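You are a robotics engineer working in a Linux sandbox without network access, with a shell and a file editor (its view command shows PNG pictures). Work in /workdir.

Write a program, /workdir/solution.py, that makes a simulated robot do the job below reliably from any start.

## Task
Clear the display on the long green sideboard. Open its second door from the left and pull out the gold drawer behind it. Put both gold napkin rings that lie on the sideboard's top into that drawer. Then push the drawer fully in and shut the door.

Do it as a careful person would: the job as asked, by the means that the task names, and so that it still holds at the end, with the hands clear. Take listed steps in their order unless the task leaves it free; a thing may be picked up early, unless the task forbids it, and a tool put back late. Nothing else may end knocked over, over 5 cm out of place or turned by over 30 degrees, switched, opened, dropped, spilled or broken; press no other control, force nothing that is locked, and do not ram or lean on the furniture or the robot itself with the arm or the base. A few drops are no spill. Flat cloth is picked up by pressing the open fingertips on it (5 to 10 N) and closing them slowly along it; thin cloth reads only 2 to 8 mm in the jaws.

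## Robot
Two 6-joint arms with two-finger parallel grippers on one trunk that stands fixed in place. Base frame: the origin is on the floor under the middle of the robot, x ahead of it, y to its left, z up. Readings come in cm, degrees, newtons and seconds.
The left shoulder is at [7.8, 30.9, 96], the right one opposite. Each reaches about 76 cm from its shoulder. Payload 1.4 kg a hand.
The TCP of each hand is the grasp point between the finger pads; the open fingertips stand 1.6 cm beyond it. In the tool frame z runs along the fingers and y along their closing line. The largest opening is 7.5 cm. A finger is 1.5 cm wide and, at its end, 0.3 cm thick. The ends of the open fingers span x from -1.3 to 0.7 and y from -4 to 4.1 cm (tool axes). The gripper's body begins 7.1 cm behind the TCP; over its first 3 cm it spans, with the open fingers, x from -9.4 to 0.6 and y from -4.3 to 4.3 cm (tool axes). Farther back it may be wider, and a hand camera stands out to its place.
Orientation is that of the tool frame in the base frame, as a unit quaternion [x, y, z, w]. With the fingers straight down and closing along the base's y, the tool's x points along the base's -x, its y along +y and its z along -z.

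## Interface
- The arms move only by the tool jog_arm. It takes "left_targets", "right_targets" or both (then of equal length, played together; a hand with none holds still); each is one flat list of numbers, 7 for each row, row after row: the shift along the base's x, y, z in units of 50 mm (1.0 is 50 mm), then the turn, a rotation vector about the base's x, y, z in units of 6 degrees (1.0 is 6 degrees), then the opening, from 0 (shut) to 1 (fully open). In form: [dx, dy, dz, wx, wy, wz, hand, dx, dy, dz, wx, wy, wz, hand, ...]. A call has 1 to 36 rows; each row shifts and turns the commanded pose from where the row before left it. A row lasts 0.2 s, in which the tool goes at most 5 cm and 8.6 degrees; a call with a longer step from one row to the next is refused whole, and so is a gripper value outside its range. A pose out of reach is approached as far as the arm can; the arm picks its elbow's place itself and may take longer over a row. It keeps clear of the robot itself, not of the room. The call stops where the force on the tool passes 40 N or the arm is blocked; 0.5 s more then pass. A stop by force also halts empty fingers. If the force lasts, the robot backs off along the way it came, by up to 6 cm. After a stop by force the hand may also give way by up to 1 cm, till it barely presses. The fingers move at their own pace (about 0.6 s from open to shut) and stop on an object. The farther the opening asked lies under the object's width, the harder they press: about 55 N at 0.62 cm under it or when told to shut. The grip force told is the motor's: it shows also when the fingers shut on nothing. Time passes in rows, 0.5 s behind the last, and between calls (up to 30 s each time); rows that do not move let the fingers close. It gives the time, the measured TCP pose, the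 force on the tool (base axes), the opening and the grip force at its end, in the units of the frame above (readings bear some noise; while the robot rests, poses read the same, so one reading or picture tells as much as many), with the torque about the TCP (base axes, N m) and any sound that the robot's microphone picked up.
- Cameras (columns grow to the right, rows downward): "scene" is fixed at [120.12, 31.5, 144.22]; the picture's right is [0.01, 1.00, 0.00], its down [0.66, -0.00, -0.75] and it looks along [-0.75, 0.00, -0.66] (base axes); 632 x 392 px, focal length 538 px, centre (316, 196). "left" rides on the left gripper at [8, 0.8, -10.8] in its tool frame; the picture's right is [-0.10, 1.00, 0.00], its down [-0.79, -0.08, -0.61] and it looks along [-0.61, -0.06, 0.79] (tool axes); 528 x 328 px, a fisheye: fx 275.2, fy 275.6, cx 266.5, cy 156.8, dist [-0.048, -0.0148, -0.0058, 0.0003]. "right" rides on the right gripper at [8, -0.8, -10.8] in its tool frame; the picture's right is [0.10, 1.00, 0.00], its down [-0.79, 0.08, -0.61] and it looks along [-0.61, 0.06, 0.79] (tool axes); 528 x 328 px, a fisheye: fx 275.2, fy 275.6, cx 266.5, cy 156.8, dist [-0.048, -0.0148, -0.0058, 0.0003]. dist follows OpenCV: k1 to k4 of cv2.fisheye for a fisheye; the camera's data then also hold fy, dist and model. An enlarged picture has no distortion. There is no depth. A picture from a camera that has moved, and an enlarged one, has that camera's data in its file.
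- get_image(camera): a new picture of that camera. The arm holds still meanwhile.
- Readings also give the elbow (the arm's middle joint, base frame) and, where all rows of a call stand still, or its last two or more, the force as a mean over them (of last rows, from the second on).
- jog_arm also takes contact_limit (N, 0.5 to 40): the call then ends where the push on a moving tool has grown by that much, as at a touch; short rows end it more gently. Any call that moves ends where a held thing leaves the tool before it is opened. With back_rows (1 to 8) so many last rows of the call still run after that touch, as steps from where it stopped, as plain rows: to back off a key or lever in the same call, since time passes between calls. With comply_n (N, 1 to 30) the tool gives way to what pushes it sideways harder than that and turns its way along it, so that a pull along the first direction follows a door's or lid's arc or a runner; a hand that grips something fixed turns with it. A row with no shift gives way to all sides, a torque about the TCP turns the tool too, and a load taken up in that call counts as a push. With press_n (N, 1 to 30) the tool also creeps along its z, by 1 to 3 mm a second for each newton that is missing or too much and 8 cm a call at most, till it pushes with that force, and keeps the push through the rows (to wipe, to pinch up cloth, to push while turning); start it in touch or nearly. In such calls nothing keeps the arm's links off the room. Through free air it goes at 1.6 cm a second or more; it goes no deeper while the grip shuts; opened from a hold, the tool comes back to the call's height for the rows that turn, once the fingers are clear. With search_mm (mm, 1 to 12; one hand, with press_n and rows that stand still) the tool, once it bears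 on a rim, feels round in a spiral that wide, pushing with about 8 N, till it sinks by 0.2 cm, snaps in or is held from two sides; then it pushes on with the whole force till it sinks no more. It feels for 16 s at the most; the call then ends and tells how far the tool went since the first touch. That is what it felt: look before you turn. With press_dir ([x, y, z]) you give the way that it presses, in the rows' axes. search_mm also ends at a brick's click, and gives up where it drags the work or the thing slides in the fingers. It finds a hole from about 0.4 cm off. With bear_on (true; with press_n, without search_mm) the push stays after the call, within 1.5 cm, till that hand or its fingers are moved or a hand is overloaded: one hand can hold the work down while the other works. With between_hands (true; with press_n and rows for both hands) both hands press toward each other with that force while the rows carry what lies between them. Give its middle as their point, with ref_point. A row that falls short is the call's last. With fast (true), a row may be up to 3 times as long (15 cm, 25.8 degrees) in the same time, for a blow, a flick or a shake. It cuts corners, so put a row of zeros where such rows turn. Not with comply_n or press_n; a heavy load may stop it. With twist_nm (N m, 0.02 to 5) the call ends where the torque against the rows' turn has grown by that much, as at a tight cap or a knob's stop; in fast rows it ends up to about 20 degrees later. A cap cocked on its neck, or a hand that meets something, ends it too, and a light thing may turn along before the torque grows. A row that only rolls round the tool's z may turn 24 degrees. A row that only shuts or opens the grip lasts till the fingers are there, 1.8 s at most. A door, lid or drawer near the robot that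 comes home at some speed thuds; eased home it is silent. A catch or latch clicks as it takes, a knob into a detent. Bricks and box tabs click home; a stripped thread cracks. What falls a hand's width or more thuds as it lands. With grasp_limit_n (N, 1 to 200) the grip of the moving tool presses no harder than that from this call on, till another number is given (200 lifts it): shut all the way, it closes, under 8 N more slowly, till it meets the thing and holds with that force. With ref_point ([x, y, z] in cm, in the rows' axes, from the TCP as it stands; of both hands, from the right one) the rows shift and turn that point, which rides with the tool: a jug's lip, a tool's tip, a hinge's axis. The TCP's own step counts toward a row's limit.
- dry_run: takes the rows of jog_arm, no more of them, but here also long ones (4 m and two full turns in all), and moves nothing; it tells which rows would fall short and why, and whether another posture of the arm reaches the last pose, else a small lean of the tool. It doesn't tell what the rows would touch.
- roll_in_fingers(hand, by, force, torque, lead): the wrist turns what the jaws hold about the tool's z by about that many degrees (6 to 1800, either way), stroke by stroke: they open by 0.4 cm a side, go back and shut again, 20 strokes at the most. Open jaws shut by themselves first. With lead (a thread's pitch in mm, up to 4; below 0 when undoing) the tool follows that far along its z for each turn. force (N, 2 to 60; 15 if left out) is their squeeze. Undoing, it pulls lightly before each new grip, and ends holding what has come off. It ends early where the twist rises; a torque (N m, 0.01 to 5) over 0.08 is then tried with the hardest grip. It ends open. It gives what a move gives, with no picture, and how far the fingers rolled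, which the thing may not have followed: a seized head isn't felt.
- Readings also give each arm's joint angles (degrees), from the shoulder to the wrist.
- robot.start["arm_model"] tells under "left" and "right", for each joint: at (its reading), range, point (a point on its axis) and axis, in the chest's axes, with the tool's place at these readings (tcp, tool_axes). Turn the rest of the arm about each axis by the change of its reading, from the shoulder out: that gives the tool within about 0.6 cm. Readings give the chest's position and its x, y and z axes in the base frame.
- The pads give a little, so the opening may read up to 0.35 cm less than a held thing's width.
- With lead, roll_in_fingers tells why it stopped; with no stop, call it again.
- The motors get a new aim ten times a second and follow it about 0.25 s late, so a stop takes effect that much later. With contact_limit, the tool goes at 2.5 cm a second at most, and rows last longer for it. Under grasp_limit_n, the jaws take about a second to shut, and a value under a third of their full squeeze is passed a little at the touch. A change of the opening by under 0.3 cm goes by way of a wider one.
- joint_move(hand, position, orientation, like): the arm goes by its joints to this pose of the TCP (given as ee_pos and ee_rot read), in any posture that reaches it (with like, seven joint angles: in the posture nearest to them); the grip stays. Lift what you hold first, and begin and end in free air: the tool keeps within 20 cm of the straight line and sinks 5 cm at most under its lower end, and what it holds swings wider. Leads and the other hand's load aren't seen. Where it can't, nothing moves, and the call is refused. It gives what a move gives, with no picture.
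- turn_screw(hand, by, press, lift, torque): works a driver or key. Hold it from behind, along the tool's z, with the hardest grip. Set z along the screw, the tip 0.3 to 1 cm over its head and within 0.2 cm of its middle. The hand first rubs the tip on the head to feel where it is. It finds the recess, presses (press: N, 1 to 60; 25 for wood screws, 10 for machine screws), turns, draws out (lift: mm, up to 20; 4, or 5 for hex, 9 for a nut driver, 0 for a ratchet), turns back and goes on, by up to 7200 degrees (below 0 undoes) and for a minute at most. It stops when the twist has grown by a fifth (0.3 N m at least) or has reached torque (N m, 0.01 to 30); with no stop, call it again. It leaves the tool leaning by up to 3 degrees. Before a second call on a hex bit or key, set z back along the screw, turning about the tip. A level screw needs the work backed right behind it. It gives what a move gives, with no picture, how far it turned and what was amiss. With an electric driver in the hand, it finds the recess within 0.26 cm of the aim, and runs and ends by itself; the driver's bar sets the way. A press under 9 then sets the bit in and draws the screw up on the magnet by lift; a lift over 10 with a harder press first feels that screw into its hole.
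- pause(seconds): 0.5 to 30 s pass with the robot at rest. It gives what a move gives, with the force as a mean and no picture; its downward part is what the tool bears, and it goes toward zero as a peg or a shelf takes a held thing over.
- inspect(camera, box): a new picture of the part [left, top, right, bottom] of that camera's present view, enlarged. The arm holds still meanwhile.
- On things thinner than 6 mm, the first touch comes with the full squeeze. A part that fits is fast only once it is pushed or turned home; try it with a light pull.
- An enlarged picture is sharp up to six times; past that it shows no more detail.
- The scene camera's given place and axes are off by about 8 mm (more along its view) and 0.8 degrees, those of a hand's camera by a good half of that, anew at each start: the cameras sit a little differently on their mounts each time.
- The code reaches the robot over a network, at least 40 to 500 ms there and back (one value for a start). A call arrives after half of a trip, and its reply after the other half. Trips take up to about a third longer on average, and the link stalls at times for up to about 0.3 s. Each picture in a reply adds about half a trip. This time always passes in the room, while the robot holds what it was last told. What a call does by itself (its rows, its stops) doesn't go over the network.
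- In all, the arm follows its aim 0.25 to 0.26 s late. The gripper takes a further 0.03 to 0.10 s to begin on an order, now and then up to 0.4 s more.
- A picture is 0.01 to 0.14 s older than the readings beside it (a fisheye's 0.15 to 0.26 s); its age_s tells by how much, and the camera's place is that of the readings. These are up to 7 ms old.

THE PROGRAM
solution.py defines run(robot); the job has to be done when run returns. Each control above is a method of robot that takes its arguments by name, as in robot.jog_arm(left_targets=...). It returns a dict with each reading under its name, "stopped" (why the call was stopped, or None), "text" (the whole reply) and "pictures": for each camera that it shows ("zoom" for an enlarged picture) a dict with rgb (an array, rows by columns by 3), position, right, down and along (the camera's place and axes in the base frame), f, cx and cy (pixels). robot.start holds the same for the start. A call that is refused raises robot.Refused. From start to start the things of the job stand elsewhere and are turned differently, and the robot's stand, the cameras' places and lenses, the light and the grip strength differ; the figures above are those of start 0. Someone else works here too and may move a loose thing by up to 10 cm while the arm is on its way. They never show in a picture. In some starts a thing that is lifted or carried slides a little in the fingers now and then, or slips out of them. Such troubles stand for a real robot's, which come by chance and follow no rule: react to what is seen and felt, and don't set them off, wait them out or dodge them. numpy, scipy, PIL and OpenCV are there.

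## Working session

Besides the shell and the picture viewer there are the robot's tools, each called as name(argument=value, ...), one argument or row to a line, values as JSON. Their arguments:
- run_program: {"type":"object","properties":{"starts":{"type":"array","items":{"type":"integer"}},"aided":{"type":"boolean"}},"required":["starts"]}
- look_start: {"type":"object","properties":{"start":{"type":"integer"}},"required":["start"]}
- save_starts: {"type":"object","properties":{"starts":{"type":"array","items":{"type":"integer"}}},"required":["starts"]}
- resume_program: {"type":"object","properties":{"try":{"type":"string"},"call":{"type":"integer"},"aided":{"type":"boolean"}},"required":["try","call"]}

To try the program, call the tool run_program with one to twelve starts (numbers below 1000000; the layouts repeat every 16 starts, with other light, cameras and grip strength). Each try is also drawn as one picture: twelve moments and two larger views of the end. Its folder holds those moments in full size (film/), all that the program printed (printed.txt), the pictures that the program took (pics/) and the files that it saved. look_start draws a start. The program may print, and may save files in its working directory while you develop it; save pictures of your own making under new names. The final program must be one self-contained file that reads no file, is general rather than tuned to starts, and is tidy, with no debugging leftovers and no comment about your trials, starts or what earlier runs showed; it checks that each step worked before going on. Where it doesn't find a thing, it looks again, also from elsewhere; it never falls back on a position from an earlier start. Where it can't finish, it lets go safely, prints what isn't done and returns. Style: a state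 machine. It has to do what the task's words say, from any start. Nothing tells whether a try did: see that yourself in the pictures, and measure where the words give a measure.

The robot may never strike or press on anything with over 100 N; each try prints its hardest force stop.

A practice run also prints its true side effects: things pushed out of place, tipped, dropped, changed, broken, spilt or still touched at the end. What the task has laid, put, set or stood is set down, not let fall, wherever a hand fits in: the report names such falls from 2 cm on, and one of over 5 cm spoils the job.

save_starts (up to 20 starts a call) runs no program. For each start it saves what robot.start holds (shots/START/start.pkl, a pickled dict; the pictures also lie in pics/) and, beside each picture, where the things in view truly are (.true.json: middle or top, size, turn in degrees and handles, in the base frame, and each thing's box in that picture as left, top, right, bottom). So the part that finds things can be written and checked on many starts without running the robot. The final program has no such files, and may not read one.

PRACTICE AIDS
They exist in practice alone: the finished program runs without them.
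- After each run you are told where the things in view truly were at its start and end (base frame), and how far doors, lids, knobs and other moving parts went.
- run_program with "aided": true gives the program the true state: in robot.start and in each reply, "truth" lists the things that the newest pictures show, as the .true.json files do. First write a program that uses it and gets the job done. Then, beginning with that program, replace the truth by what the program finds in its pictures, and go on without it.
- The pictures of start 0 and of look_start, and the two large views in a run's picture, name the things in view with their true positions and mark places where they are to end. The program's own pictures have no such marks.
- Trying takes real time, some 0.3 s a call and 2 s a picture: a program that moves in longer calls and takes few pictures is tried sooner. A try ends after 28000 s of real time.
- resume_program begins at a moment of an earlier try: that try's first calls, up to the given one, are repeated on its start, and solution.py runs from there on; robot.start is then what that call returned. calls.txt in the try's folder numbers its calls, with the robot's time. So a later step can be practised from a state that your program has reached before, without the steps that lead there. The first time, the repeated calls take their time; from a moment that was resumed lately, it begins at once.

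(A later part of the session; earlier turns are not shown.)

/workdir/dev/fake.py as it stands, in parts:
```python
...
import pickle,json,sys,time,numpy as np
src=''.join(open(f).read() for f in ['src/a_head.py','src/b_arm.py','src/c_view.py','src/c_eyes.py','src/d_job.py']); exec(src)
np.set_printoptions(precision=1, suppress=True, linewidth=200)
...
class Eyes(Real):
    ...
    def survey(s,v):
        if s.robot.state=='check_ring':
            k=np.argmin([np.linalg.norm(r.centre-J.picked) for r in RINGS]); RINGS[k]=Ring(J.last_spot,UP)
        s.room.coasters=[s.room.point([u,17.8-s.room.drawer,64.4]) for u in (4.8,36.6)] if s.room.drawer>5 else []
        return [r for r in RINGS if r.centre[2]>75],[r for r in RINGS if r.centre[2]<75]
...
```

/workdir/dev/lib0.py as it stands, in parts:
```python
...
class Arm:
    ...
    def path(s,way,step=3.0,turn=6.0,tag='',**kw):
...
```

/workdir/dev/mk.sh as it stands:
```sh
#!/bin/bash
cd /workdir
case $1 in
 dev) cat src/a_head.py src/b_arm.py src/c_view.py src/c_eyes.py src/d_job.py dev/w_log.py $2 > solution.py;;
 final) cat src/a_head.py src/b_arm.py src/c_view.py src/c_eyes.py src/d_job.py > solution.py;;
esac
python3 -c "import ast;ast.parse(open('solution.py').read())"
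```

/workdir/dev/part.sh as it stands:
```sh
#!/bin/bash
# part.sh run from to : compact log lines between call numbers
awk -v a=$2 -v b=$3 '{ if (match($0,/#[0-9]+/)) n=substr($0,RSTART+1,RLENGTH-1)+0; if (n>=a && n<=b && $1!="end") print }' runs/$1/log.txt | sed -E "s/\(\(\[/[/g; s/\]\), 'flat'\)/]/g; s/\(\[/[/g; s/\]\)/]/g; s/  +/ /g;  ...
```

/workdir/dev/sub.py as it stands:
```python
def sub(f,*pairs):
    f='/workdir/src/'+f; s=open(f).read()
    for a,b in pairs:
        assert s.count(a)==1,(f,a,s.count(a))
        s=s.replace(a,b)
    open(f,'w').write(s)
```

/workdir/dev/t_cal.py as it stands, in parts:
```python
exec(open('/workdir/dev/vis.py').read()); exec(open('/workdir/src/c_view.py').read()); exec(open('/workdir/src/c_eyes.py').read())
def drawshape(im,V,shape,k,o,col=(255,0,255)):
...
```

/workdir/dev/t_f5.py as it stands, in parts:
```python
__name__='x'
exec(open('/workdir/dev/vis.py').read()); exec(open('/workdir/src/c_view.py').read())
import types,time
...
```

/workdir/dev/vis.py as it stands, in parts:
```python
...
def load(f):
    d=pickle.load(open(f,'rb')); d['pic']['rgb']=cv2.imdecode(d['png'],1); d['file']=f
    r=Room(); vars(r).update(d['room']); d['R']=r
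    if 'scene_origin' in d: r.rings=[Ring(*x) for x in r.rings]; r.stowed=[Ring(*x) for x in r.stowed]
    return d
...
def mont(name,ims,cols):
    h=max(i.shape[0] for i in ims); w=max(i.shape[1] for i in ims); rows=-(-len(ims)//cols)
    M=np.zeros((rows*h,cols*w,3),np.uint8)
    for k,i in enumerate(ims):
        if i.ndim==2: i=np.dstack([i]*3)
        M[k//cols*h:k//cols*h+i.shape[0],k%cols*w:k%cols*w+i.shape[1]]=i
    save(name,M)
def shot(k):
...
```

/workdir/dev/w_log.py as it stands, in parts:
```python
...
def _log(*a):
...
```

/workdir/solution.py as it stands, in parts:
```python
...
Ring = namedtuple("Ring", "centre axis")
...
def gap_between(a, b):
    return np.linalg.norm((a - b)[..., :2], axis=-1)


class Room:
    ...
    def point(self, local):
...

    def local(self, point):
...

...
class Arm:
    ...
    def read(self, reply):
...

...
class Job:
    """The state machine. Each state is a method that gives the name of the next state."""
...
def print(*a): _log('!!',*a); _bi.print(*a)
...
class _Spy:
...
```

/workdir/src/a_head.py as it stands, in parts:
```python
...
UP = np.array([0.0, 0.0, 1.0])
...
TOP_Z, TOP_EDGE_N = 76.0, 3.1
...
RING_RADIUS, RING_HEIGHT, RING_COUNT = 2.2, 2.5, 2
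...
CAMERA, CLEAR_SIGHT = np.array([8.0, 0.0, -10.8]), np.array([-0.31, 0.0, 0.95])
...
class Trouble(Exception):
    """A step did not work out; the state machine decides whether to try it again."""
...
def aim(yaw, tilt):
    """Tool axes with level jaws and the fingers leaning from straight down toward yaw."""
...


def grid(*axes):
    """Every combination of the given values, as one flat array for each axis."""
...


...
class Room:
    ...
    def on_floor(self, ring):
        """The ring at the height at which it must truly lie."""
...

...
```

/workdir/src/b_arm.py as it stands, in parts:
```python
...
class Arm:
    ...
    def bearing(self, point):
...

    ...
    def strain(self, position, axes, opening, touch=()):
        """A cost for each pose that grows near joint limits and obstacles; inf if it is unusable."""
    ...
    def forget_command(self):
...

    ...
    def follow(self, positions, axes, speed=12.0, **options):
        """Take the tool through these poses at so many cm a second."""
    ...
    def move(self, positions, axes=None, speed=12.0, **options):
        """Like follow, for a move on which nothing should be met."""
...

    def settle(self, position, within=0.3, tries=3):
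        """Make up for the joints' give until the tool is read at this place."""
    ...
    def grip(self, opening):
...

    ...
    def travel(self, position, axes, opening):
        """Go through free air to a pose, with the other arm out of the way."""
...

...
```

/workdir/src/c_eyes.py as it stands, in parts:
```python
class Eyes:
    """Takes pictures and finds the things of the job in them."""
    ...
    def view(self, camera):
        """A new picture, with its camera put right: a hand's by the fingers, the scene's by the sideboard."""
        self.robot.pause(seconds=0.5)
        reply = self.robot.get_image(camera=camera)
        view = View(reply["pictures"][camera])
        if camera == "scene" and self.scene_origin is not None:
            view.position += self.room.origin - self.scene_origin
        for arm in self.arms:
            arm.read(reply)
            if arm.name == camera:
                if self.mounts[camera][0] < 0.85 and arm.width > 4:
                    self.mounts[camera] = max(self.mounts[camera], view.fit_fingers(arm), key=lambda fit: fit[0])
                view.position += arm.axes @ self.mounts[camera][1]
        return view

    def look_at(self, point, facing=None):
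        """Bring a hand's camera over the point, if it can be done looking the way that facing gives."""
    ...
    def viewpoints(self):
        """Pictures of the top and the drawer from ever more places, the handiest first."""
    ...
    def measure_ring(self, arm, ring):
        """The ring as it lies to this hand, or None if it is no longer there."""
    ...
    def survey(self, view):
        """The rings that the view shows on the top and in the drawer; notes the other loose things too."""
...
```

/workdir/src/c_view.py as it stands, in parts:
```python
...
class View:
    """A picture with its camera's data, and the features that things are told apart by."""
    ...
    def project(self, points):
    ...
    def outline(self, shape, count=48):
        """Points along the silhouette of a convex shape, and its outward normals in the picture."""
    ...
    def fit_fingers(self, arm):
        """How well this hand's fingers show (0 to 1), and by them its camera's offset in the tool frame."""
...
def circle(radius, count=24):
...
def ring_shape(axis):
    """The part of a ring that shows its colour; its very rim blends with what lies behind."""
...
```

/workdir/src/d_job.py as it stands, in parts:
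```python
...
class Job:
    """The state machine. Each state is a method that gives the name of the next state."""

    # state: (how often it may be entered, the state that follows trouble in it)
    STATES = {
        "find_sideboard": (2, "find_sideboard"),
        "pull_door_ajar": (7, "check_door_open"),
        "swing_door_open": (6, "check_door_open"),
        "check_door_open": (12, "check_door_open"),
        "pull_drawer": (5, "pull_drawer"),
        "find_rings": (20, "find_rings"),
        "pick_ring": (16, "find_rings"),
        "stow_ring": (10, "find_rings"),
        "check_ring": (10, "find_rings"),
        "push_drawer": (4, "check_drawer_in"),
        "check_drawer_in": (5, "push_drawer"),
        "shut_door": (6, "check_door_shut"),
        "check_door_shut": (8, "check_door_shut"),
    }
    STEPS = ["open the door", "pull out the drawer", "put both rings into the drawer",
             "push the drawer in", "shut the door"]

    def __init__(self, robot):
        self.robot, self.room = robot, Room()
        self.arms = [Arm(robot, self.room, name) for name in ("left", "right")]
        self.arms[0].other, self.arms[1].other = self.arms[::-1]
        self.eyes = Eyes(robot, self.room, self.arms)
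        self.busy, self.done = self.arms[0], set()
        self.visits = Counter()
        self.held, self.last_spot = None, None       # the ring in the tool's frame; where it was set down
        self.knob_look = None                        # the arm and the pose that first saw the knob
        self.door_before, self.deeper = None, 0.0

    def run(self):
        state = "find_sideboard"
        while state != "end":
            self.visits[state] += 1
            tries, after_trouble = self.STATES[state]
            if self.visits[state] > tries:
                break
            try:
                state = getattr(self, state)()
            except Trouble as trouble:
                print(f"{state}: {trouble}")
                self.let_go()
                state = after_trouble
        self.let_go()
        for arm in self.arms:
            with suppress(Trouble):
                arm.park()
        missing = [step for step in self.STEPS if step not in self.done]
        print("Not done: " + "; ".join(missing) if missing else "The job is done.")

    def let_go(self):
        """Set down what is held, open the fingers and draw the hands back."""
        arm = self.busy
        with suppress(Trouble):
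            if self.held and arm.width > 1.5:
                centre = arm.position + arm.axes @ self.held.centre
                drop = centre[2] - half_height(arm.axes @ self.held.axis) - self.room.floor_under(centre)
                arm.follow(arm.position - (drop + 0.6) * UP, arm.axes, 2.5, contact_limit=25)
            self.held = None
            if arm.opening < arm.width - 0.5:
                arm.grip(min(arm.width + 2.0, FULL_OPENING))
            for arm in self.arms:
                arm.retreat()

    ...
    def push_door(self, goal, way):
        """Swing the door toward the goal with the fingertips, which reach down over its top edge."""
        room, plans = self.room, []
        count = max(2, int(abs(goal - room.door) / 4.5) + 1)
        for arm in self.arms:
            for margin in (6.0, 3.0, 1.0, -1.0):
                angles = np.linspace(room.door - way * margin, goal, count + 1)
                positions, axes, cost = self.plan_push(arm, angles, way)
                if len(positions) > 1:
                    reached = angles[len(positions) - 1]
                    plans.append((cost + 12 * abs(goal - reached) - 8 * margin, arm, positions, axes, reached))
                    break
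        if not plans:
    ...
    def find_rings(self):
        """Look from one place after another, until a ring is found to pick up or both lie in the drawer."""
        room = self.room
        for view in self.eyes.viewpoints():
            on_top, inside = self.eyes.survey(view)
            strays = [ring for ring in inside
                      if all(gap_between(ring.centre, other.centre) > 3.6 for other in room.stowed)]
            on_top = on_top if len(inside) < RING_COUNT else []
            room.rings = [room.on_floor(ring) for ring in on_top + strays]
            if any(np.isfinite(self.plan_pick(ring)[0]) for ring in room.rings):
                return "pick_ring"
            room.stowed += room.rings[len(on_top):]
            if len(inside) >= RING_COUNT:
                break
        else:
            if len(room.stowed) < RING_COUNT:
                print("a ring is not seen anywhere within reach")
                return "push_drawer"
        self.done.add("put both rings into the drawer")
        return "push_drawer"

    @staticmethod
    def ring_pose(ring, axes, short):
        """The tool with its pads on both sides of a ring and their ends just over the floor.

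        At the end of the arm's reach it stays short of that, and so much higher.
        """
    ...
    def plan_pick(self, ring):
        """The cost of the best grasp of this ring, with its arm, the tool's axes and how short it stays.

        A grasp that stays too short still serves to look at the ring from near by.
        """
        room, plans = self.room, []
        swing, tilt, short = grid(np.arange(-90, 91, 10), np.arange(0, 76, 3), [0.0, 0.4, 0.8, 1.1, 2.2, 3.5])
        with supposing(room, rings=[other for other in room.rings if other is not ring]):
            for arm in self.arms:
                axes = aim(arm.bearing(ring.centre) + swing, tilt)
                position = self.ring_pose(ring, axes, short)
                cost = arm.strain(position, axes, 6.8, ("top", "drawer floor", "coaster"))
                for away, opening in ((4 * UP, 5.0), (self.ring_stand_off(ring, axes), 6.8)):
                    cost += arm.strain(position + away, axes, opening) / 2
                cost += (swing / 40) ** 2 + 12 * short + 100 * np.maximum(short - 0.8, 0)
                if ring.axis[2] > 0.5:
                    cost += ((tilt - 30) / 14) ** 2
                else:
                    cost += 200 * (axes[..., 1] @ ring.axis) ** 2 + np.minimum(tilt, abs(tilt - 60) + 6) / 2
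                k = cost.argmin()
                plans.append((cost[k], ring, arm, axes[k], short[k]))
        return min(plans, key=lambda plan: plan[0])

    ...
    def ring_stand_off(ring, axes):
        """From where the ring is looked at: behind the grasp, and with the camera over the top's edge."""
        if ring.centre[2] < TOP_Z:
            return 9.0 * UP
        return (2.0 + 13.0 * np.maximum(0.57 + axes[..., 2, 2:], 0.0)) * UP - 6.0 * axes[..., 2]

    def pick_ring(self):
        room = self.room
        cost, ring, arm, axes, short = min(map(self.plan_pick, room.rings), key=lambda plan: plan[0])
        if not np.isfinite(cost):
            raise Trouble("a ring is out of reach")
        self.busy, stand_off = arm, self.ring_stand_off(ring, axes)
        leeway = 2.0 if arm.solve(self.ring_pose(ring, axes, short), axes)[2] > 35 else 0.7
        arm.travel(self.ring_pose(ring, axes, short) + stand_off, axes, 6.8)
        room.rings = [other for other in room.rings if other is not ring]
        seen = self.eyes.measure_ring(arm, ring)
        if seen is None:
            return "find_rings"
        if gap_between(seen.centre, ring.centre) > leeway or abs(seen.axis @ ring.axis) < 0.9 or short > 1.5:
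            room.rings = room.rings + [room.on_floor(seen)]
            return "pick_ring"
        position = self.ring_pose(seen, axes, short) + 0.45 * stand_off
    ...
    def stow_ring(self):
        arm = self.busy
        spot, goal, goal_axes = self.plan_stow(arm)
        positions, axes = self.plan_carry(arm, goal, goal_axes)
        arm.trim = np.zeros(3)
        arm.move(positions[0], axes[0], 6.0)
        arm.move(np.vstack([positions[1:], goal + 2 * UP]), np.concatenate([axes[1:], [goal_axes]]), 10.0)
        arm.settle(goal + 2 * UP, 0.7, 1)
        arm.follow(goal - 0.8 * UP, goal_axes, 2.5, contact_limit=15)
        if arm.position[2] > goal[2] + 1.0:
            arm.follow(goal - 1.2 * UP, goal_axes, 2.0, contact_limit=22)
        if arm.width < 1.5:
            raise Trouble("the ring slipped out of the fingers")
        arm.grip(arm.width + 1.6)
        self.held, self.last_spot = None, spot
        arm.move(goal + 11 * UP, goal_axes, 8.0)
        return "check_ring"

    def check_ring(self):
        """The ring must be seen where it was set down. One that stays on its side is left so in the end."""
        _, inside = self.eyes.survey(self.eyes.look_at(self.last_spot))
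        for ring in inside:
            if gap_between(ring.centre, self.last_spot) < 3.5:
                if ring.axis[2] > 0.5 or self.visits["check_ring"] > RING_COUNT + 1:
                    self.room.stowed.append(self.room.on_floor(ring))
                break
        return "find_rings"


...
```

```bash
cd /workdir && dev/part.sh 013_start27 50 66 150; cat > dev/resume.py <<'E'
# resume.py run call body.py : builds solution.py that restores the room of that moment and runs the body
import sys,glob,pickle,os,subprocess,numpy as np
r,n,body=sys.argv[1],int(sys.argv[2]),sys.argv[3]
f=[f for f in sorted(glob.glob(f'/workdir/runs/{r}/v*.pkl')) if int(os.path.basename(f)[1:4])<=n][-1]
d=pickle.load(open(f,'rb'))
s=f'''
from numpy import array
def run(robot):
    global _J
    _J=J=Job(_Spy(robot)); room=J.room; vars(room).update({d['room']!r})
    room.rings=[Ring(*x) for x in room.rings]; room.stowed=[Ring(*x) for x in room.stowed]
    J.eyes.scene_origin={d['scene_origin']!r}
    L,R=J.arms
    for a in J.arms: a.parked=bool(np.abs(a.joints-a.home).max()<8)
    try:
'''+''.join('        '+l for l in open(body))+'''
    except Exception: print(_tb.format_exc()[-900:])
'''
open('/tmp/extra.py','w').write(s); subprocess.run(['/workdir/dev/mk.sh','dev','/tmp/extra.py'])
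E
cat > /tmp/b.py <<'E'
spot=room.point([6.0,19.0,76.0])
print(gap_between(spot,L.foot), [room.local(o) for o in room.ornaments], [room.local(r.centre) for r in room.rings])
E
python3 - <<'E'
__name__='x'
exec(open('/workdir/dev/vis.py').read())
d=load(glob.glob('/workdir/runs/013_start27/v055_*')[0]); R=d['R']
print(R.local(np.array([6,30,96.])),R.local(np.array([6,-30,96.])),[R.local(o) for o in R.ornaments],[R.local(r.centre) for r in R.rings],R.door,R.drawer)
E
```

```text
 #50 107s l n=5 [19.4 -21. 72.2] lag [0. 0. -0.3] F [1. 2. -4.] w 4.44 t80 e119 
== pull_drawer #50
 #51 114s l n=29 [20.5 -10.2 81.9] lag [0.4 0.3 0.6] F [-1. -1. 0.] w 7.46 t11 e66 
 -- survey #53 [[[30.9, 11.7, 74.9]], []] T [[31.5, 11.3, 77.2], [13.6, 13.3, 77.2]]
== find_rings #53
 -- survey #55 [[[30.8, 11.7, 74.9]], []] T [[31.5, 11.3, 77.2], [13.6, 13.3, 77.2]]
== pick_ring #55
 #56 122s l n=9 [29. 7.1 84.9] lag [0.3 -0.2 0.8] F [-7. -6. 1.] w 6.75 t48 e52 
 -- ring #58 [31.1 12.1 76.1]  T [[31.5, 11.3, 77.2], [13.6, 13.3, 77.2]]
 #59 126s l n=5 [30. 9.8 79.9] lag [0. -0.2 0.3] F [-8. -6. 1.] w 6.75 t48 e40 
 -- measure_ring #61 None 
 #62 130s l n=7 [28.8 7.5 85.6] lag [0.1 0.3 -0.6] F [4. 3. -2.] w 6.75 t47 e49 
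== find_rings #62
 -- survey #64 [[[36.5, 16.5, 75.7]], []] T [[36.8, 16.2, 77.2], [13.6, 13.3, 77.2]]
== pick_ring #64
 #65 133s l n=2 [32.5 8.2 85.2] lag [0.3 0.2 1.1] F [-6. -4. 2.] w 6.75 t61 e55 
[-16.98 -33.99  96.  ] [ 25.37 -76.5   96.  ] [array([ 5.75, 22.82, 78.5 ])] [array([31.53, 11.68, 77.25]), array([13.61, 13.52, 77.25])] 88.52511006553476 23.030136593362457
```

```bash
cd /workdir && cat > /tmp/b.py <<'E'
spot=room.point([-4.0,19.0,76.0])
for tilt in (35,50,58,66,74):
    axes=aim(L.bearing(spot),tilt)
    top=spot+9*UP
    if tilt==35: L.travel(top+3*UP,axes,6.8)
    else: L.move(top,axes,6.0)
    L.settle(top,0.4)
    _log('tilt',tilt,L.joints)
    for z in np.arange(8.0,-2.1,-1.0):
        st=L.follow(spot+z*UP,axes,2.5,contact_limit=18)
        if st or L.position[2]-L.command[2]>2.0: break
    J.robot.pause(seconds=0.5)
    _log('RESULT',tilt,room.local(L.position),'cam',room.local(L.position+L.axes@CAMERA),'tip',room.local(L.position+L.axes@[0.7,0,1.6]),J.robot.last['left_torque'],L.force)
    if tilt in(66,74): J.eyes.view('scene')
    L.forget_command(); L.move(top,axes,6.0)
E
python3 dev/resume.py 013_start27 55 /tmp/b.py
```

```text
(no output)
```

resume_program(
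  try="013_start27",
  call=55,
  aided=true,
)

```text
start 27: the program ran to its end; ended at 206 s after 64 calls; force stops 1, the hardest at 42 N; side effects: none; picture: runs/014_start27/film.png
truly, at the start (base frame, cm): second sideboard door middle [59.4, 27.8, 48.4], turned to 0.0 degrees (shut 0.0, open 100.0); napkin ring middle [72.3, 27.9, 77.2], turned 138.0 degrees; napkin ring middle [61.0, 41.9, 77.2], turned 31.0 degrees
truly, at the end (base frame, cm): second sideboard door middle [58.5, -6.7, 48.4], turned to 88.8 degrees (shut 0.0, open 100.0); coaster drawer middle [59.0, 29.4, 64.8], slid to 22.27 (shut 0.0, open 28.0); napkin ring middle [72.3, 27.9, 77.2], turned 138.0 degrees; inner drawer top [57.6, 28.0, 64.0], turned -45.0 degrees; napkin ring middle [61.0, 41.9, 77.2], turned 31.0 degrees; small marble obelisk middle [62.1, 53.9, 80.5], turned -45.0 degrees; napkin drawer middle [40.9, 79.0, 64.8], slid to 0.0 (shut 0.0, open 28.0); left marble lamp middle [43.1, 78.8, 114.3], turned -45.0 degrees; marble coaster middle [42.2, 35.2, 64.4], turned -45.0 degrees; tall glass vase middle [80.9, 45.4, 97.1], turned -45.0 degrees; left lamp price tag middle [47.2, 74.7, 111.6], turned to -0.0 degrees (shut -2.0, open 150.0); first sideboard door middle [22.9, 64.3, 48.4], turned to 0.0 degrees (shut 0.0, open 108.0)
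truly, parts that move: second sideboard door turns from 0 (shut) to 100 (open) degrees: 0 at the start, 0 to 88.8 on the way, 88.8 at the end; first sideboard door turns from 0 (shut) to 108 (open) degrees: 0 at the start, 0 to 0 on the way, 0 at the end; coaster drawer slides from 0 (shut) to 280 (open) mm: 222.7 at the start, 222.7 to 222.7 on the way, 222.7 at the end; left lamp price tag turns from -2 (shut) to 150 (open) degrees: -0 at the start, -0 to -0 on the way, -0 at the end; napkin drawer slides from 0 (shut) to 280 (open) mm: 0 at the start, 0 to 0 on the way, 0 at the end
Traceback (most recent call last):
  File "solution.py", line 1531, in run
    if tilt in(66,74): J.eyes.view('scene')
                       ~~~~~~~~~~~^^^^^^^^^
  File "solution.py", line 691, in view
    arm.read(reply)
    ~~~~~~~~^^^^^^^
  File "solution.py", line 361, in read
    self.position = np.array(reply[self.name + "_ee_pos"], float)
                             ~~~~~^^^^^^^^^^^^^^^^^^^^^^^
KeyError: 'left_ee_pos'
```

```bash
cd /workdir && cat > /tmp/e.py <<'E'
exec(open('/workdir/dev/sub.py').read())
sub('c_eyes.py',('''        self.robot.pause(seconds=0.5)
        reply = self.robot.get_image(camera=camera)
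        view = View(reply["pictures"][camera])
''','''        reply = self.robot.pause(seconds=0.5)
        view = View(self.robot.get_image(camera=camera)["pictures"][camera])
'''))
E
python3 /tmp/e.py; grep -B4 RESULT runs/014_start27/log.txt | cut -c1-170;  grep "^tilt" runs/014_start27/log.txt
```

```text
  #10 135s l n=3 [-4.  19.2 78.1] lag [0.1 0.  0.3] F [-1. -1.  3.] w 6.75 t35 e68 
  #11 136s l n=3 [-4.1 19.2 77.2] lag [0.1 0.1 0.5] F [-1. -1.  3.] w 6.75 t35 e68 
  #12 138s l n=3 [-4.1 19.2 77.2] lag [0.  0.1 1.4] F [-1. -3.  8.] w 6.75 t35 e68 
  #13 139s l n=3 [-4.2 19.3 77.2] lag [-0.1  0.1  2.4] F [-1. -6.  9.] w 6.75 t35 e68 
RESULT 35 [-4.18 19.27 77.17] cam [-7.12  6.88 81.46] tip [-4.1  19.6  75.46] [0.22, 0.24, 0.14] [-4.6 -3.6  9.1]
--
  #27 158s l n=3 [-3.9 19.4 77.3] lag [-0.1 -0.3 -2.2] F [-1. -2.  1.] w 6.75 t49 e87 
  #28 159s l n=3 [-3.9 19.6 76.8] lag [-0.1 -0.1 -1.8] F [-1. -2.  4.] w 6.75 t50 e86 
  #29 161s l n=3 [-3.8 20.  76.6] lag [ 0.   0.2 -0.9] F [-2. -8.  7.] w 6.75 t51 e87 
  #30 163s l n=3 [-3.9 20.5 76.7] lag [0. 0. 0.] F [-0. -0.  1.] w 6.75 t53 e86 ['stopped in row 3 (left hand): the force on the tool changed ']
RESULT 50 [-3.85 20.48 76.7 ] cam [-6.95  7.41 76.91] tip [-3.68 21.31 75.17] [0.0, 0.1, 0.04] [-0.3 -0.2  0.8]
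--
  #43 180s l n=3 [-4.1 19.4 78.2] lag [ 0.  -0.1  0.2] F [-1. -3.  4.] w 6.75 t57 e94 
  #44 181s l n=3 [-4.  19.4 78. ] lag [ 0.  -0.1  1. ] F [-1. -4.  6.] w 6.75 t58 e95 
  #45 183s l n=3 [-4.1 19.5 77.9] lag [-0.  -0.   1.9] F [ -3. -10.  15.] w 6.75 t58 e94 
  #46 184s l n=3 [-4.  19.4 77.8] lag [ 0.1 -0.1  2.8] F [ -3. -12.  21.] w 6.75 t57 e94 
RESULT 58 [-4.   19.42 77.79] cam [-7.19  6.4  76.87] tip [-3.77 20.37 76.34] [-1.68, 2.73, -0.01] [-10.2  -6.2  21.1]
--
  #58 200s l n=3 [-4.  19.3 80.1] lag [ 0.  -0.1 -1.4] F [-2. -6. 12.] w 6.75 t66 e101 
  #59 201s l n=3 [-4.1 19.4 80. ] lag [-0.1 -0.  -0.5] F [ -2. -15.  22.] w 6.75 t66 e101 
  #60 202s l n=3 [-4.1 19.4 80. ] lag [-0.1 -0.   0.5] F [ -6. -19.  30.] w 6.75 t66 e101 
  #61 204s l n=3 [-4.1 19.2 79.8] lag [0. 0. 0.] F [ 0. -0.  3.] w 6.75 t65 e101 ['stopped in row 3 (left hand): the force on the tool passed i']
RESULT 66 [-4.13 19.16 79.82] cam [-7.3   6.38 77.12] tip [-3.85 20.28 78.51] [-0.33, 0.53, 0.06] [ 0.1 -0.6  2.8]
tilt 35 [31.5  44.48 62.89 24.25 -0.24 -0.32]
tilt 50 [31.12 37.68 84.88 -5.37  0.38  0.2 ]
tilt 58 [ 31.26  34.97  93.4  -19.28   0.19   0.19]
tilt 66 [ 31.48  37.05 101.63 -38.39  -0.32   0.15]
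```

```bash
cd /workdir && cat > dev/t_moved.py <<'E'
__name__='x'
exec(open('/workdir/dev/vis.py').read())
for r in sys.argv[1:]:
    k=int(r.split('start')[1]); seen=[]; R=None
    try: st,T,R=shot(k%16 if k>55 else k)
    except Exception as e: pass
    for f in sorted(glob.glob(f'{r}/v*.pkl')):
        d=pickle.load(open(f,'rb'))
        for t in d['truth'] or []:
            if t['name']=='napkin ring' and t['centre'][2]>75:
                c=np.array(t['centre'])
                if all(np.linalg.norm(c-s[1])>1.5 for s in seen): seen.append((os.path.basename(f)[1:4],c))
    print(r[5:],' | '.join('%s %s r%.0f'%(n,(R.local(c)[:2].round(0) if R.origin is not None else c[:2]),min(np.linalg.norm(c[:2]-[6,s]) for s in(30,-30))) for n,c in seen))
E
python3 dev/t_moved.py runs/01[1-3]_*
```

```text
011_start19 002 [17. 14.] r57 | 002 [8. 8.] r46
011_start20 002 [21. 14.] r60 | 002 [-1.  5.] r37
011_start25 002 [ 5. 17.] r43 | 002 [-4. 20.] r40
011_start26 002 [18.  9.] r73 | 002 [-7. 15.] r73
012_start16 002 [-1. 10.] r49 | 002 [-7. 17.] r51
012_start18 002 [ 8. 15.] r49 | 002 [-11.   9.] r32
012_start21 002 [ 6. 15.] r59 | 002 [-3. 16.] r57 | 058 [ 0. 22.] r63
012_start22 002 [9. 5.] r50 | 002 [-7. 16.] r49
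012_start25 002 [ 5. 17.] r43 | 002 [-4. 20.] r40 | 086 [ 8. 26.] r51
012_start26 002 [18.  9.] r73 | 002 [-7. 15.] r73
013_start0 002 [-1. 10.] r49 | 002 [-7. 17.] r51
013_start23 002 [16.  7.] r56 | 002 [ 2. 15.] r53
013_start24 002 [ 8. 16.] r58 | 002 [-5. 16.] r52 | 095 [ 9. 19.] r62 | 111 [14. 22.] r67 | 147 [18. 25.] r72
013_start27 002 [31. 12.] r66 | 002 [13. 13.] r56 | 061 [36. 16.] r74
013_start28 002 [ 2. 16.] r55 | 002 [-8. 13.] r49
013_start29 002 [22. 15.] r65 | 002 [28.  8.] r66
013_start3 002 [17. 14.] r57 | 002 [8. 8.] r46
013_start30 002 [10. 13.] r57 | 002 [-7. 14.] r50
013_start31 002 [27. 12.] r63 | 002 [19.  6.] r53
```

```bash
cd /workdir && cat > /tmp/e.py <<'E'
exec(open('/workdir/dev/sub.py').read())
sub('d_job.py',('''    # state: (how often it may be entered, the state that follows trouble in it)
    STATES = {
        "find_sideboard": (2, "find_sideboard"),
        "pull_door_ajar": (7, "check_door_open"),
        "swing_door_open": (6, "check_door_open"),
        "check_door_open": (12, "check_door_open"),
        "pull_drawer": (5, "pull_drawer"),
        "find_rings": (20, "find_rings"),
        "pick_ring": (16, "find_rings"),
        "stow_ring": (10, "find_rings"),
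        "check_ring": (10, "find_rings"),
        "push_drawer": (4, "check_drawer_in"),
        "check_drawer_in": (5, "push_drawer"),
        "shut_door": (6, "check_door_shut"),
        "check_door_shut": (8, "check_door_shut"),
    }
''','''    # state: (how often it may be entered, what follows trouble in it, what follows when it is given up)
    STATES = {
        "find_sideboard": (2, "find_sideboard", "end"),
        "pull_door_ajar": (7, "check_door_open", "end"),
        "swing_door_open": (6, "check_door_open", "end"),
        "check_door_open": (12, "check_door_open", "end"),
        "pull_drawer": (6, "pull_drawer", "end"),
        "find_rings": (24, "find_rings", "push_drawer"),
        "pick_ring": (22, "find_rings", "push_drawer"),
        "stow_ring": (22, "find_rings", "push_drawer"),
        "check_ring": (22, "find_rings", "push_drawer"),
        "push_drawer": (4, "check_drawer_in", "end"),
        "check_drawer_in": (5, "push_drawer", "end"),
        "shut_door": (6, "check_door_shut", "end"),
        "check_door_shut": (8, "check_door_shut", "end"),
    }
'''),('''        self.held, self.last_spot = None, None       # the ring in the tool's frame; where it was set down
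''','''        self.held, self.tried = None, []             # the ring in the tool's frame; where rings were reached for
'''),('''            tries, after_trouble = self.STATES[state]
            if self.visits[state] > tries:
                break
            try:
                state = getattr(self, state)()
''','''            tries, after_trouble, given_up = self.STATES[state]
            try:
                state = getattr(self, state)() if self.visits[state] <= tries else given_up
'''),('''        """Look from one place after another, until a ring is found to pick up or both lie in the drawer."""
        room = self.room
        for view in self.eyes.viewpoints():
            on_top, inside = self.eyes.survey(view)
            strays = [ring for ring in inside
                      if all(gap_between(ring.centre, other.centre) > 3.6 for other in room.stowed)]
            on_top = on_top if len(inside) < RING_COUNT else []
            room.rings = [room.on_floor(ring) for ring in on_top + strays]
            if any(np.isfinite(self.plan_pick(ring)[0]) for ring in room.rings):
                return "pick_ring"
            room.stowed += room.rings[len(on_top):]
            if len(inside) >= RING_COUNT:
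                break
        else:
            if len(room.stowed) < RING_COUNT:
                print("a ring is not seen anywhere within reach")
                return "push_drawer"
''','''        """Look from one place after another, until a ring is found to pick up or both lie in the drawer.

        A ring that has fallen into the drawer is picked up too, to be set down properly.
        """
        room = self.room

        def apart(rings, others):
            return [ring for ring in rings if all(gap_between(ring.centre, other.centre) > 4.0 for other in others)]

        for view in self.eyes.viewpoints():
            on_top, inside = ([room.on_floor(ring) for ring in rings] for rings in self.eyes.survey(view))
            missing = max(RING_COUNT - len(room.stowed), 0)
            fallen = apart(inside, room.stowed)[:missing]
            seen = (on_top if len(inside) < RING_COUNT else []) + fallen
            room.rings = seen + apart(room.rings, seen)[:max(missing - len(seen), 0)]
            if any(np.isfinite(self.plan_pick(ring)[0]) for ring in room.rings):
                return "pick_ring"
            room.stowed, room.rings = room.stowed + fallen, apart(room.rings, fallen)
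            if len(inside) >= RING_COUNT:
                break
        else:
            if len(room.stowed) < RING_COUNT:
                print("a ring is not seen anywhere within reach")
                return "push_drawer"
'''),('''                k = cost.argmin()
                plans.append((cost[k], ring, arm, axes[k], short[k]))
''','''                k = cost.argmin()
                plans.append((cost[k] + (8 * tries if tries < 6 else np.inf), ring, arm, axes[k], short[k]))
'''),('''        room, plans = self.room, []
        swing, tilt, short = grid(''','''        room, plans = self.room, []
        tries = sum(gap_between(place, ring.centre) < 3 for place in self.tried)
        swing, tilt, short = grid('''),
('''                for away, opening in ((4 * UP, 5.0), (self.ring_stand_off(ring, axes), 6.8)):
                    cost += arm.strain(position + away, axes, opening) / 2
''','''                stand_off = self.ring_stand_off(ring, axes)
                for away, opening in ((4 * UP, 5.0), (stand_off / 2, 6.8), (stand_off, 6.8)):
                    cost += arm.strain(position + away, axes, opening) / 3
'''),('''        if ring.centre[2] < TOP_Z:
            return 9.0 * UP
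        return (2.0 + 13.0 * np.maximum(0.57 + axes[..., 2, 2:], 0.0)) * UP - 6.0 * axes[..., 2]
''','''        rise = 4.0 if ring.centre[2] < TOP_Z else 2.0 + 13.0 * np.maximum(0.57 + axes[..., 2, 2:], 0.0)
        return rise * UP - 6.0 * axes[..., 2]
'''),('''        self.busy, stand_off = arm, self.ring_stand_off(ring, axes)
''','''        self.busy, stand_off = arm, self.ring_stand_off(ring, axes)
        self.tried.append(ring.centre)
'''),('''        self.held, self.last_spot = None, spot
''','''        self.held = None
        self.room.stowed.append(Ring(spot, UP))
'''),('''        """The ring must be seen where it was set down. One that stays on its side is left so in the end."""
        _, inside = self.eyes.survey(self.eyes.look_at(self.last_spot))
        for ring in inside:
            if gap_between(ring.centre, self.last_spot) < 3.5:
                if ring.axis[2] > 0.5 or self.visits["check_ring"] > RING_COUNT + 1:
                    self.room.stowed.append(self.room.on_floor(ring))
                break
        return "find_rings"
''','''        """Look where the ring that was set down has come to rest."""
        room = self.room
        spot = room.stowed[-1].centre
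        _, inside = self.eyes.survey(self.eyes.look_at(spot))
        ring = min(inside, key=lambda seen: gap_between(seen.centre, spot), default=None)
        if ring is None:
            raise Trouble("the ring is not seen in the drawer from here")
        if gap_between(ring.centre, spot) < 3.5 or len(room.stowed) == 1:
            room.stowed[-1] = room.on_floor(ring)
        return "find_rings"
'''))
s=open('/workdir/dev/fake.py').read().replace('J.last_spot','s.room.stowed[-1].centre'); open('/workdir/dev/fake.py','w').write(s)
E
python3 /tmp/e.py
cat > dev/t_surv.py <<'E'
# survey on all logged pictures against the truth; prints false rings and misses
__name__='x'
exec(open('/workdir/dev/vis.py').read()); exec(open('/workdir/src/c_view.py').read()); exec(open('/workdir/src/c_eyes.py').read())
import types
def armof(d):
    c=d['cam']; st=d['state']
    return types.SimpleNamespace(position=np.array(st[c+'_ee_pos']),axes=Rotation.from_quat(st[c+'_ee_rot']).as_matrix(),width=st[c+'_width'])
def views(r,pat='*'):
    M={}
    for f in sorted(glob.glob(f'{r}/v{pat}.pkl')):
        d=load(f); V=View(d['pic']); c=d['cam']
        if c=='scene':
            if d.get('scene_origin') is not None: V.position+=d['R'].origin-d['scene_origin']
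        else:
            a=armof(d)
            if M.get(c,(0,))[0]<.85 and a.width>4: M[c]=max(M.get(c,(0,np.zeros(3))),V.fit_fingers(a),key=lambda x:x[0])
            V.position+=a.axes@M[c][1]
        yield d,V
if len(sys.argv)>1 and sys.argv[0].endswith('t_surv.py'):
  ims=[]; N=[0,0,0,0]
  for r in sys.argv[1:]:
    for d,V in views(r,'*ring*'):
        room=d['R']; E=Eyes(None,room,[]); sc={}
        fr=E.fit_ring
        def spy(v,s):
            o=fr(v,s); sc[tuple(o[1].centre)]=o[0]; return o
        E.fit_ring=spy
        top,ins=E.survey(V); T=[np.array(t['centre']) for t in d['truth'] or [] if t['name']=='napkin ring']; used=set(); bad=[]
        for g in top+ins:
            ds=[np.linalg.norm(g.centre-t) if i not in used else 99 for i,t in enumerate(T)]
            if ds and min(ds)<4.5:
                used.add(int(np.argmin(ds))); N[0]+=1
                if g.axis[2]<.5: N[3]+=1; bad.append(('SIDE',g))
            else: N[1]+=1; bad.append(('FALSE',g))
        N[2]+=len(T)-len(used)
        if bad:
            print(r[5:],os.path.basename(d['file'])[1:4],d['cam'],[(k,room.local(g.centre).round(1).tolist(),g.axis[2],round(float(sc.get(tuple(g.centre),0)),2)) for k,g in bad],[room.local(t).round(1).tolist() for t in T])
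            for k,g in bad:
                im=(255*(d['pic']['rgb']/255.)**.7).astype(np.uint8); im=cv2.resize(cv2.copyMakeBorder(im,80,80,80,80,0),None,fx=1.5,fy=1.5)
                for q in V.project(V.outline(g.centre+ring_shape(g.axis))[0]): cv2.circle(im,tuple(np.round((q+80.5)*1.5).astype(int)),1,(255,0,255),-1)
                x,y=np.clip((V.project(g.centre)+80)*1.5,120,np.array(im.shape[1::-1])-120).astype(int); im=im[y-110:y+110,x-110:x+110].copy()
                cv2.putText(im,r[14:]+':'+os.path.basename(d['file'])[1:4]+k,(2,12),0,.45,(255,255,0),1); ims.append(im)
  print('hit,false,missed,side',N)
  if ims: mont('v/a.png',ims[:30],6)
E
time python3 dev/t_surv.py runs/011_start19 runs/011_start20 runs/01[23]_* | cut -c1-200
```

```text
011_start19 093 left [('SIDE', [17.6, -7.5, 62.7], np.float64(0.0), 0.8)] [[17.6, -6.6, 65.2], [7.8, 8.2, 77.2]]
012_start16 101 left [('SIDE', [19.1, -4.4, 63.5], np.float64(0.0), 0.89)] [[-0.4, 10.1, 77.2], [18.6, -5.3, 65.2]]
012_start16 105 left [('SIDE', [19.4, -4.4, 63.1], np.float64(0.0), 0.85)] [[-0.4, 10.1, 77.2], [18.6, -5.3, 65.2]]
012_start21 055 left [('FALSE', [42.3, 5.5, 67.9], np.float64(0.0), 0.55)] [[6.8, 15.1, 77.2], [-2.8, 15.8, 77.2]]
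012_start22 062 left [('SIDE', [9.5, 5.2, 76.5], np.float64(0.0), 0.88)] [[9.1, 5.6, 77.2], [-6.5, 16.0, 77.2]]
012_start25 057 left [('FALSE', [-4.4, 25.3, 76.0], np.float64(0.0), 0.88)] [[5.3, 17.5, 77.2], [-3.2, 20.7, 77.2]]
012_start26 072 left [('FALSE', [20.8, 16.6, 77.4], np.float64(0.0), 0.65)] [[18.0, 8.9, 77.2], [-7.2, 14.1, 77.2]]
012_start26 087 left [('FALSE', [-6.6, 19.7, 76.6], np.float64(0.0), 0.64)] [[20.8, -5.8, 65.2], [-7.2, 14.1, 77.2]]
012_start26 091 left [('FALSE', [7.4, 48.2, 76.9], np.float64(0.0), 0.67)] [[20.8, -5.8, 65.2], [-7.2, 14.1, 77.2]]
012_start26 103 left [('SIDE', [21.6, -6.4, 65.4], np.float64(0.0), 0.92)] [[20.8, -5.8, 65.2], [28.4, -5.2, 65.2]]
013_start23 069 left [('FALSE', [31.6, 1.5, 77.9], np.float64(1.0), 0.65)] [[15.4, 5.3, 77.2], [1.4, 13.9, 77.2]]
013_start24 058 left [('FALSE', [-5.4, 21.3, 76.3], np.float64(0.0), 0.81)] [[7.8, 16.5, 77.2], [-5.0, 16.6, 77.2]]
013_start24 095 left [('SIDE', [9.2, 21.8, 77.7], np.float64(0.0), 0.56)] [[9.1, 20.1, 77.2], [20.5, -5.9, 65.2]]
013_start24 102 left [('FALSE', [35.6, 1.5, 74.4], np.float64(1.0), 0.59)] [[9.1, 20.1, 77.2], [20.5, -5.9, 65.2]]
013_start28 056 left [('FALSE', [-1.2, 22.1, 74.7], np.float64(0.0), 0.87), ('FALSE', [-11.0, 16.5, 75.5], np.float64(0.0), 0.83)] [[2.0, 16.8, 77.2], [-8.2, 13.7, 77.2]]
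013_start3 101 left [('SIDE', [23.9, -6.7, 64.9], np.float64(0.0), 0.84)] [[25.7, -6.8, 65.2], [19.7, -6.9, 65.2]]
013_start3 103 left [('SIDE', [23.9, -6.7, 64.9], np.float64(0.0), 0.85)] [[25.7, -6.8, 65.2], [19.7, -6.9, 65.2]]
hit,false,missed,side [322, 10, 198, 8]
real	2m37.785s
user	2m37.280s
sys	0m0.488s
```

View /workdir/v/a.png

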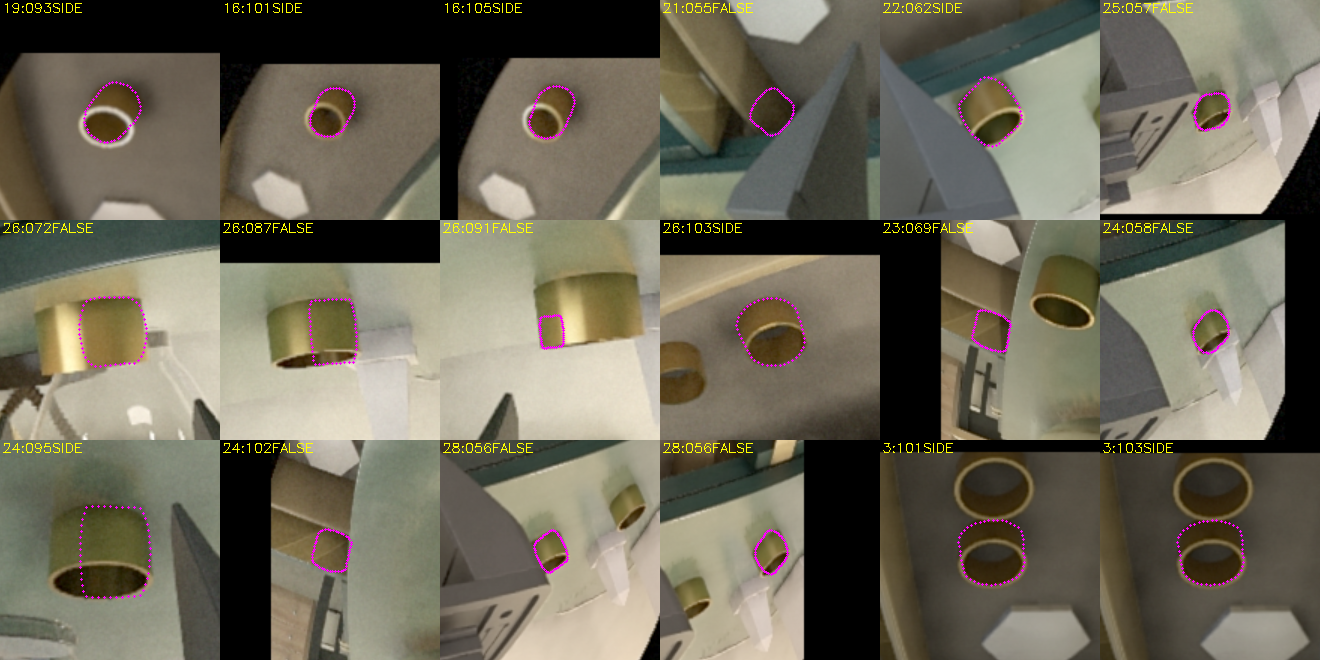

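```bash
cd /workdir && grep -n "^== \| -- survey" runs/012_start18/log.txt | cut -c1-170 | sed -n 1,24p; cat > /tmp/b.py <<'E'
def forced_pick(ring,tilt):
    arm=L; axes=aim(arm.bearing(ring.centre),tilt); so=J.ring_stand_off(ring,axes); J.busy=arm
    arm.travel(J.ring_pose(ring,axes,0.0)+so,axes,6.8)
    room.rings=[r for r in room.rings if r is not ring]
    ring=J.eyes.measure_ring(arm,ring); p=J.ring_pose(ring,axes,0.0)
    arm.move(p+.4*so,axes,6.0); arm.settle(p+.4*so,.4); arm.follow(p,axes,2.5,contact_limit=22); arm.settle(p,.4,2); arm.grip(0.0)
    return ring
J.robot.label='lay_ring'
ring=min(room.rings,key=lambda r:gap_between(r.centre,L.foot))
ring=forced_pick(ring,50.0); c=L.axes.T@(ring.centre-L.position)
L.move(L.position+4*UP,speed=5.0)
T=np.linspace(50,-28,10); A=aim(L.bearing(ring.centre),T)
L.move(ring.centre+4*UP-A@c,A,5.0)
g=ring.centre+1.0*UP-A[-1]@c; L.settle(g+2*UP); L.follow(g-.3*UP,A[-1],2.0,contact_limit=15); L.grip(6.0); L.move(g+8*UP,A[-1],6.0)
for facing in (0,50,100,150):
    try: J.eyes.survey(J.eyes.look_at(ring.centre,room.yaw+facing))
    except Trouble as e: _log(e)
J.done|={"open the door","pull out the drawer"}
J.knob_look=None
state='find_rings'
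while state not in('push_drawer',):
    J.visits[state]+=1
    if J.visits[state]>10: break
    try: state=getattr(J,state)()
    except Trouble as e: print(state,e); J.let_go(); state='find_rings'
E
```

```text
1:== find_sideboard #0
5: -- survey #6 [[(([-10.6,   9.1,  77.2]), 'flat'), (([ 8.3, 15.5, 77.2]), 'flat')], []] orn [([-4., 23.])] co [] TRUE [([ 8.5, 16.8, 77.2]), ([-10.4,  10.6,  77.2])]
7:== pull_door_ajar #6
11:== pull_door_ajar #9
25:== check_door_open #23
29:== swing_door_open #26
41:== check_door_open #36
46:== pull_drawer #40
62:== pull_drawer #57
64: -- survey #60 [[(([-8.7,  8.1, 76.2]), 'flat')], []] orn [([-4., 23.])] co [([38., -6.]), ([ 7., -6.])] TRUE [([10.1, 14.4, 77.2]), ([-8.8,  8.2, 77.2])]
66:== find_rings #60
67: -- survey #62 [[(([-9. ,  8.3, 76.1]), 'flat')], []] orn [([-4., 23.])] co [([38., -6.]), ([ 7., -6.])] TRUE [([10.1, 14.4, 77.2]), ([-8.8,  8.2, 77.2])]
69:== pick_ring #62
78:== stow_ring #71
85:== check_ring #76
87: -- survey #79 [[(([10.5, 14. , 75.8]), 'flat')], [(([18.4, -7.8, 64.7]), 'flat')]] orn [([-4., 23.])] co [([ 7., -6.]), ([38., -6.])] TRUE [([10.1, 14.4, 77.2]), ([18
89:== find_rings #79
90: -- survey #81 [[(([10.5, 13.9, 75.9]), 'flat')], [(([18.4, -7.8, 64.7]), 'flat')]] orn [([-4., 23.])] co [([ 7., -6.]), ([38., -6.])] TRUE [([10.1, 14.4, 77.2]), ([18
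92:== pick_ring #81
101:== stow_ring #90
108:== check_ring #95
110: -- survey #98 [[], [(([25.8, -5.9, 64.9]), 'flat')]] orn [([-1., 21.])] co [([ 7., -6.]), ([38., -6.])] TRUE [([25.5, -5.3, 65.2]), ([18. , -7.1, 65.2])]
112:== find_rings #98
113: -- survey #100 [[], [(([25.8, -5.9, 64.9]), 'flat')]] orn [([-1., 21.])] co [([ 7., -6.]), ([38., -6.])] TRUE [([25.5, -5.3, 65.2]), ([18. , -7.1, 65.2])]
```

```bash
cd /workdir && sed -i 's/forced_pick(ring,50.0)/forced_pick(ring,44.0)/; s/np.linspace(50,-28,10)/np.linspace(44,-32,10)/' /tmp/b.py && python3 dev/resume.py 012_start18 62 /tmp/b.py && cp /tmp/b.py dev/x_lay.py
```

```text
(no output)
```

resume_program(
  try="012_start18",
  call=62,
  aided=true,
)

```text
start 18: the program ran to its end; ended at 184 s after 13 calls; force stops 0; side effects: napkin ring tipped; picture: runs/015_start18/film.png
truly, at the start (base frame, cm): second sideboard door middle [55.8, 10.2, 48.4], turned to 0.0 degrees (shut 0.0, open 100.0); napkin ring middle [55.2, 29.1, 77.2], turned 59.0 degrees; napkin ring middle [37.4, 38.0, 77.2], turned -140.0 degrees; small marble obelisk middle [51.8, 42.9, 80.5], turned -45.0 degrees; left lamp price tag middle [43.6, 57.1, 111.6], turned to -0.0 degrees (shut -2.0, open 150.0); left marble lamp middle [39.6, 61.1, 114.3], turned -45.0 degrees
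truly, at the end (base frame, cm): second sideboard door middle [54.5, -23.7, 48.4], turned to 86.9 degrees (shut 0.0, open 100.0); coaster drawer middle [55.6, 11.9, 64.8], slid to 22.07 (shut 0.0, open 28.0); napkin ring middle [55.2, 29.1, 77.2], turned 59.0 degrees; inner drawer top [54.2, 10.5, 64.0], turned -45.0 degrees; napkin ring middle [38.4, 37.9, 78.4], turned -77.0 degrees; small marble obelisk middle [51.8, 42.9, 80.5], turned -45.0 degrees; marble coaster middle [38.8, 17.6, 64.4], turned -45.0 degrees; left marble lamp middle [39.6, 61.1, 114.3], turned -45.0 degrees; left lamp price tag middle [43.6, 57.1, 111.6], turned to -0.0 degrees (shut -2.0, open 150.0); first sideboard door middle [19.3, 46.7, 48.4], turned to 0.0 degrees (shut 0.0, open 108.0); tall glass vase middle [77.3, 27.7, 97.1], turned -45.0 degrees
truly, parts that move: second sideboard door turns from 0 (shut) to 100 (open) degrees: 0 at the start, 0 to 86.9 on the way, 86.9 at the end; left lamp price tag turns from -2 (shut) to 150 (open) degrees: -0 at the start, -0 to -0 on the way, -0 at the end; first sideboard door turns from 0 (shut) to 108 (open) degrees: 0 at the start, 0 to 0 on the way, 0 at the end; coaster drawer slides from 0 (shut) to 280 (open) mm: 220.7 at the start, 220.7 to 220.7 on the way, 220.7 at the end; napkin drawer slides from 0 (shut) to 280 (open) mm: 0 at the start, 0 to 0 on the way, 0 at the end
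Traceback (most recent call last):
  File "solution.py", line 1540, in run
    g=ring.centre+1.0*UP-A[-1]@c; L.settle(g+2*UP); L.follow(g-.3*UP,A[-1],2.0,contact_limit=15); L.grip(6.0); L.move(g+8*UP,A[-1],6.0)
                                                                                                               ~~~~~~^^^^^^^^^^^^^^^^^^
  File "solution.py", line 414, in move
    raise Trouble(f"the {self.name} arm was stopped ({stopped})")
<run_path>.Trouble: the left arm was stopped (fell short)
```

```bash
cd /workdir && tail -8 runs/015_start18/log.txt | cut -c1-200; tail -3 runs/015_start18/calls.txt; sed -i 's/L.move(g+8\*UP,A\[-1\],6.0)/L.move(g+4.5*UP,aim(L.bearing(ring.centre),-22),6.0); L.move(g+9*UP,aim(L.bearing(ring.centre),0),6.0)/' dev/x_lay.py && python3 dev/resume.py 012_start18 62 dev/x_lay.py
```

```text
!! Traceback (most recent call last):
  File "solution.py", line 1540, in run
    g=ring.centre+1.0*UP-A[-1]@c; L.settle(g+2*UP); L.follow(g-.3*UP,A[-1],2.0,contact_limit=15); L.grip(6.0); L.move(g+8*UP,A[-1],6.0)
                                                                                                               ~~~~~~^^^^^^^^^^^^^^^^^^
  File "solution.py", line 414, in move
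    raise Trouble(f"the {self.name} arm was stopped ({stopped})")
<run_path>.Trouble: the left arm was stopped (fell short)

73 180.1 s jog_arm
74 181.8 s jog_arm
75 183.8 s jog_arm
```

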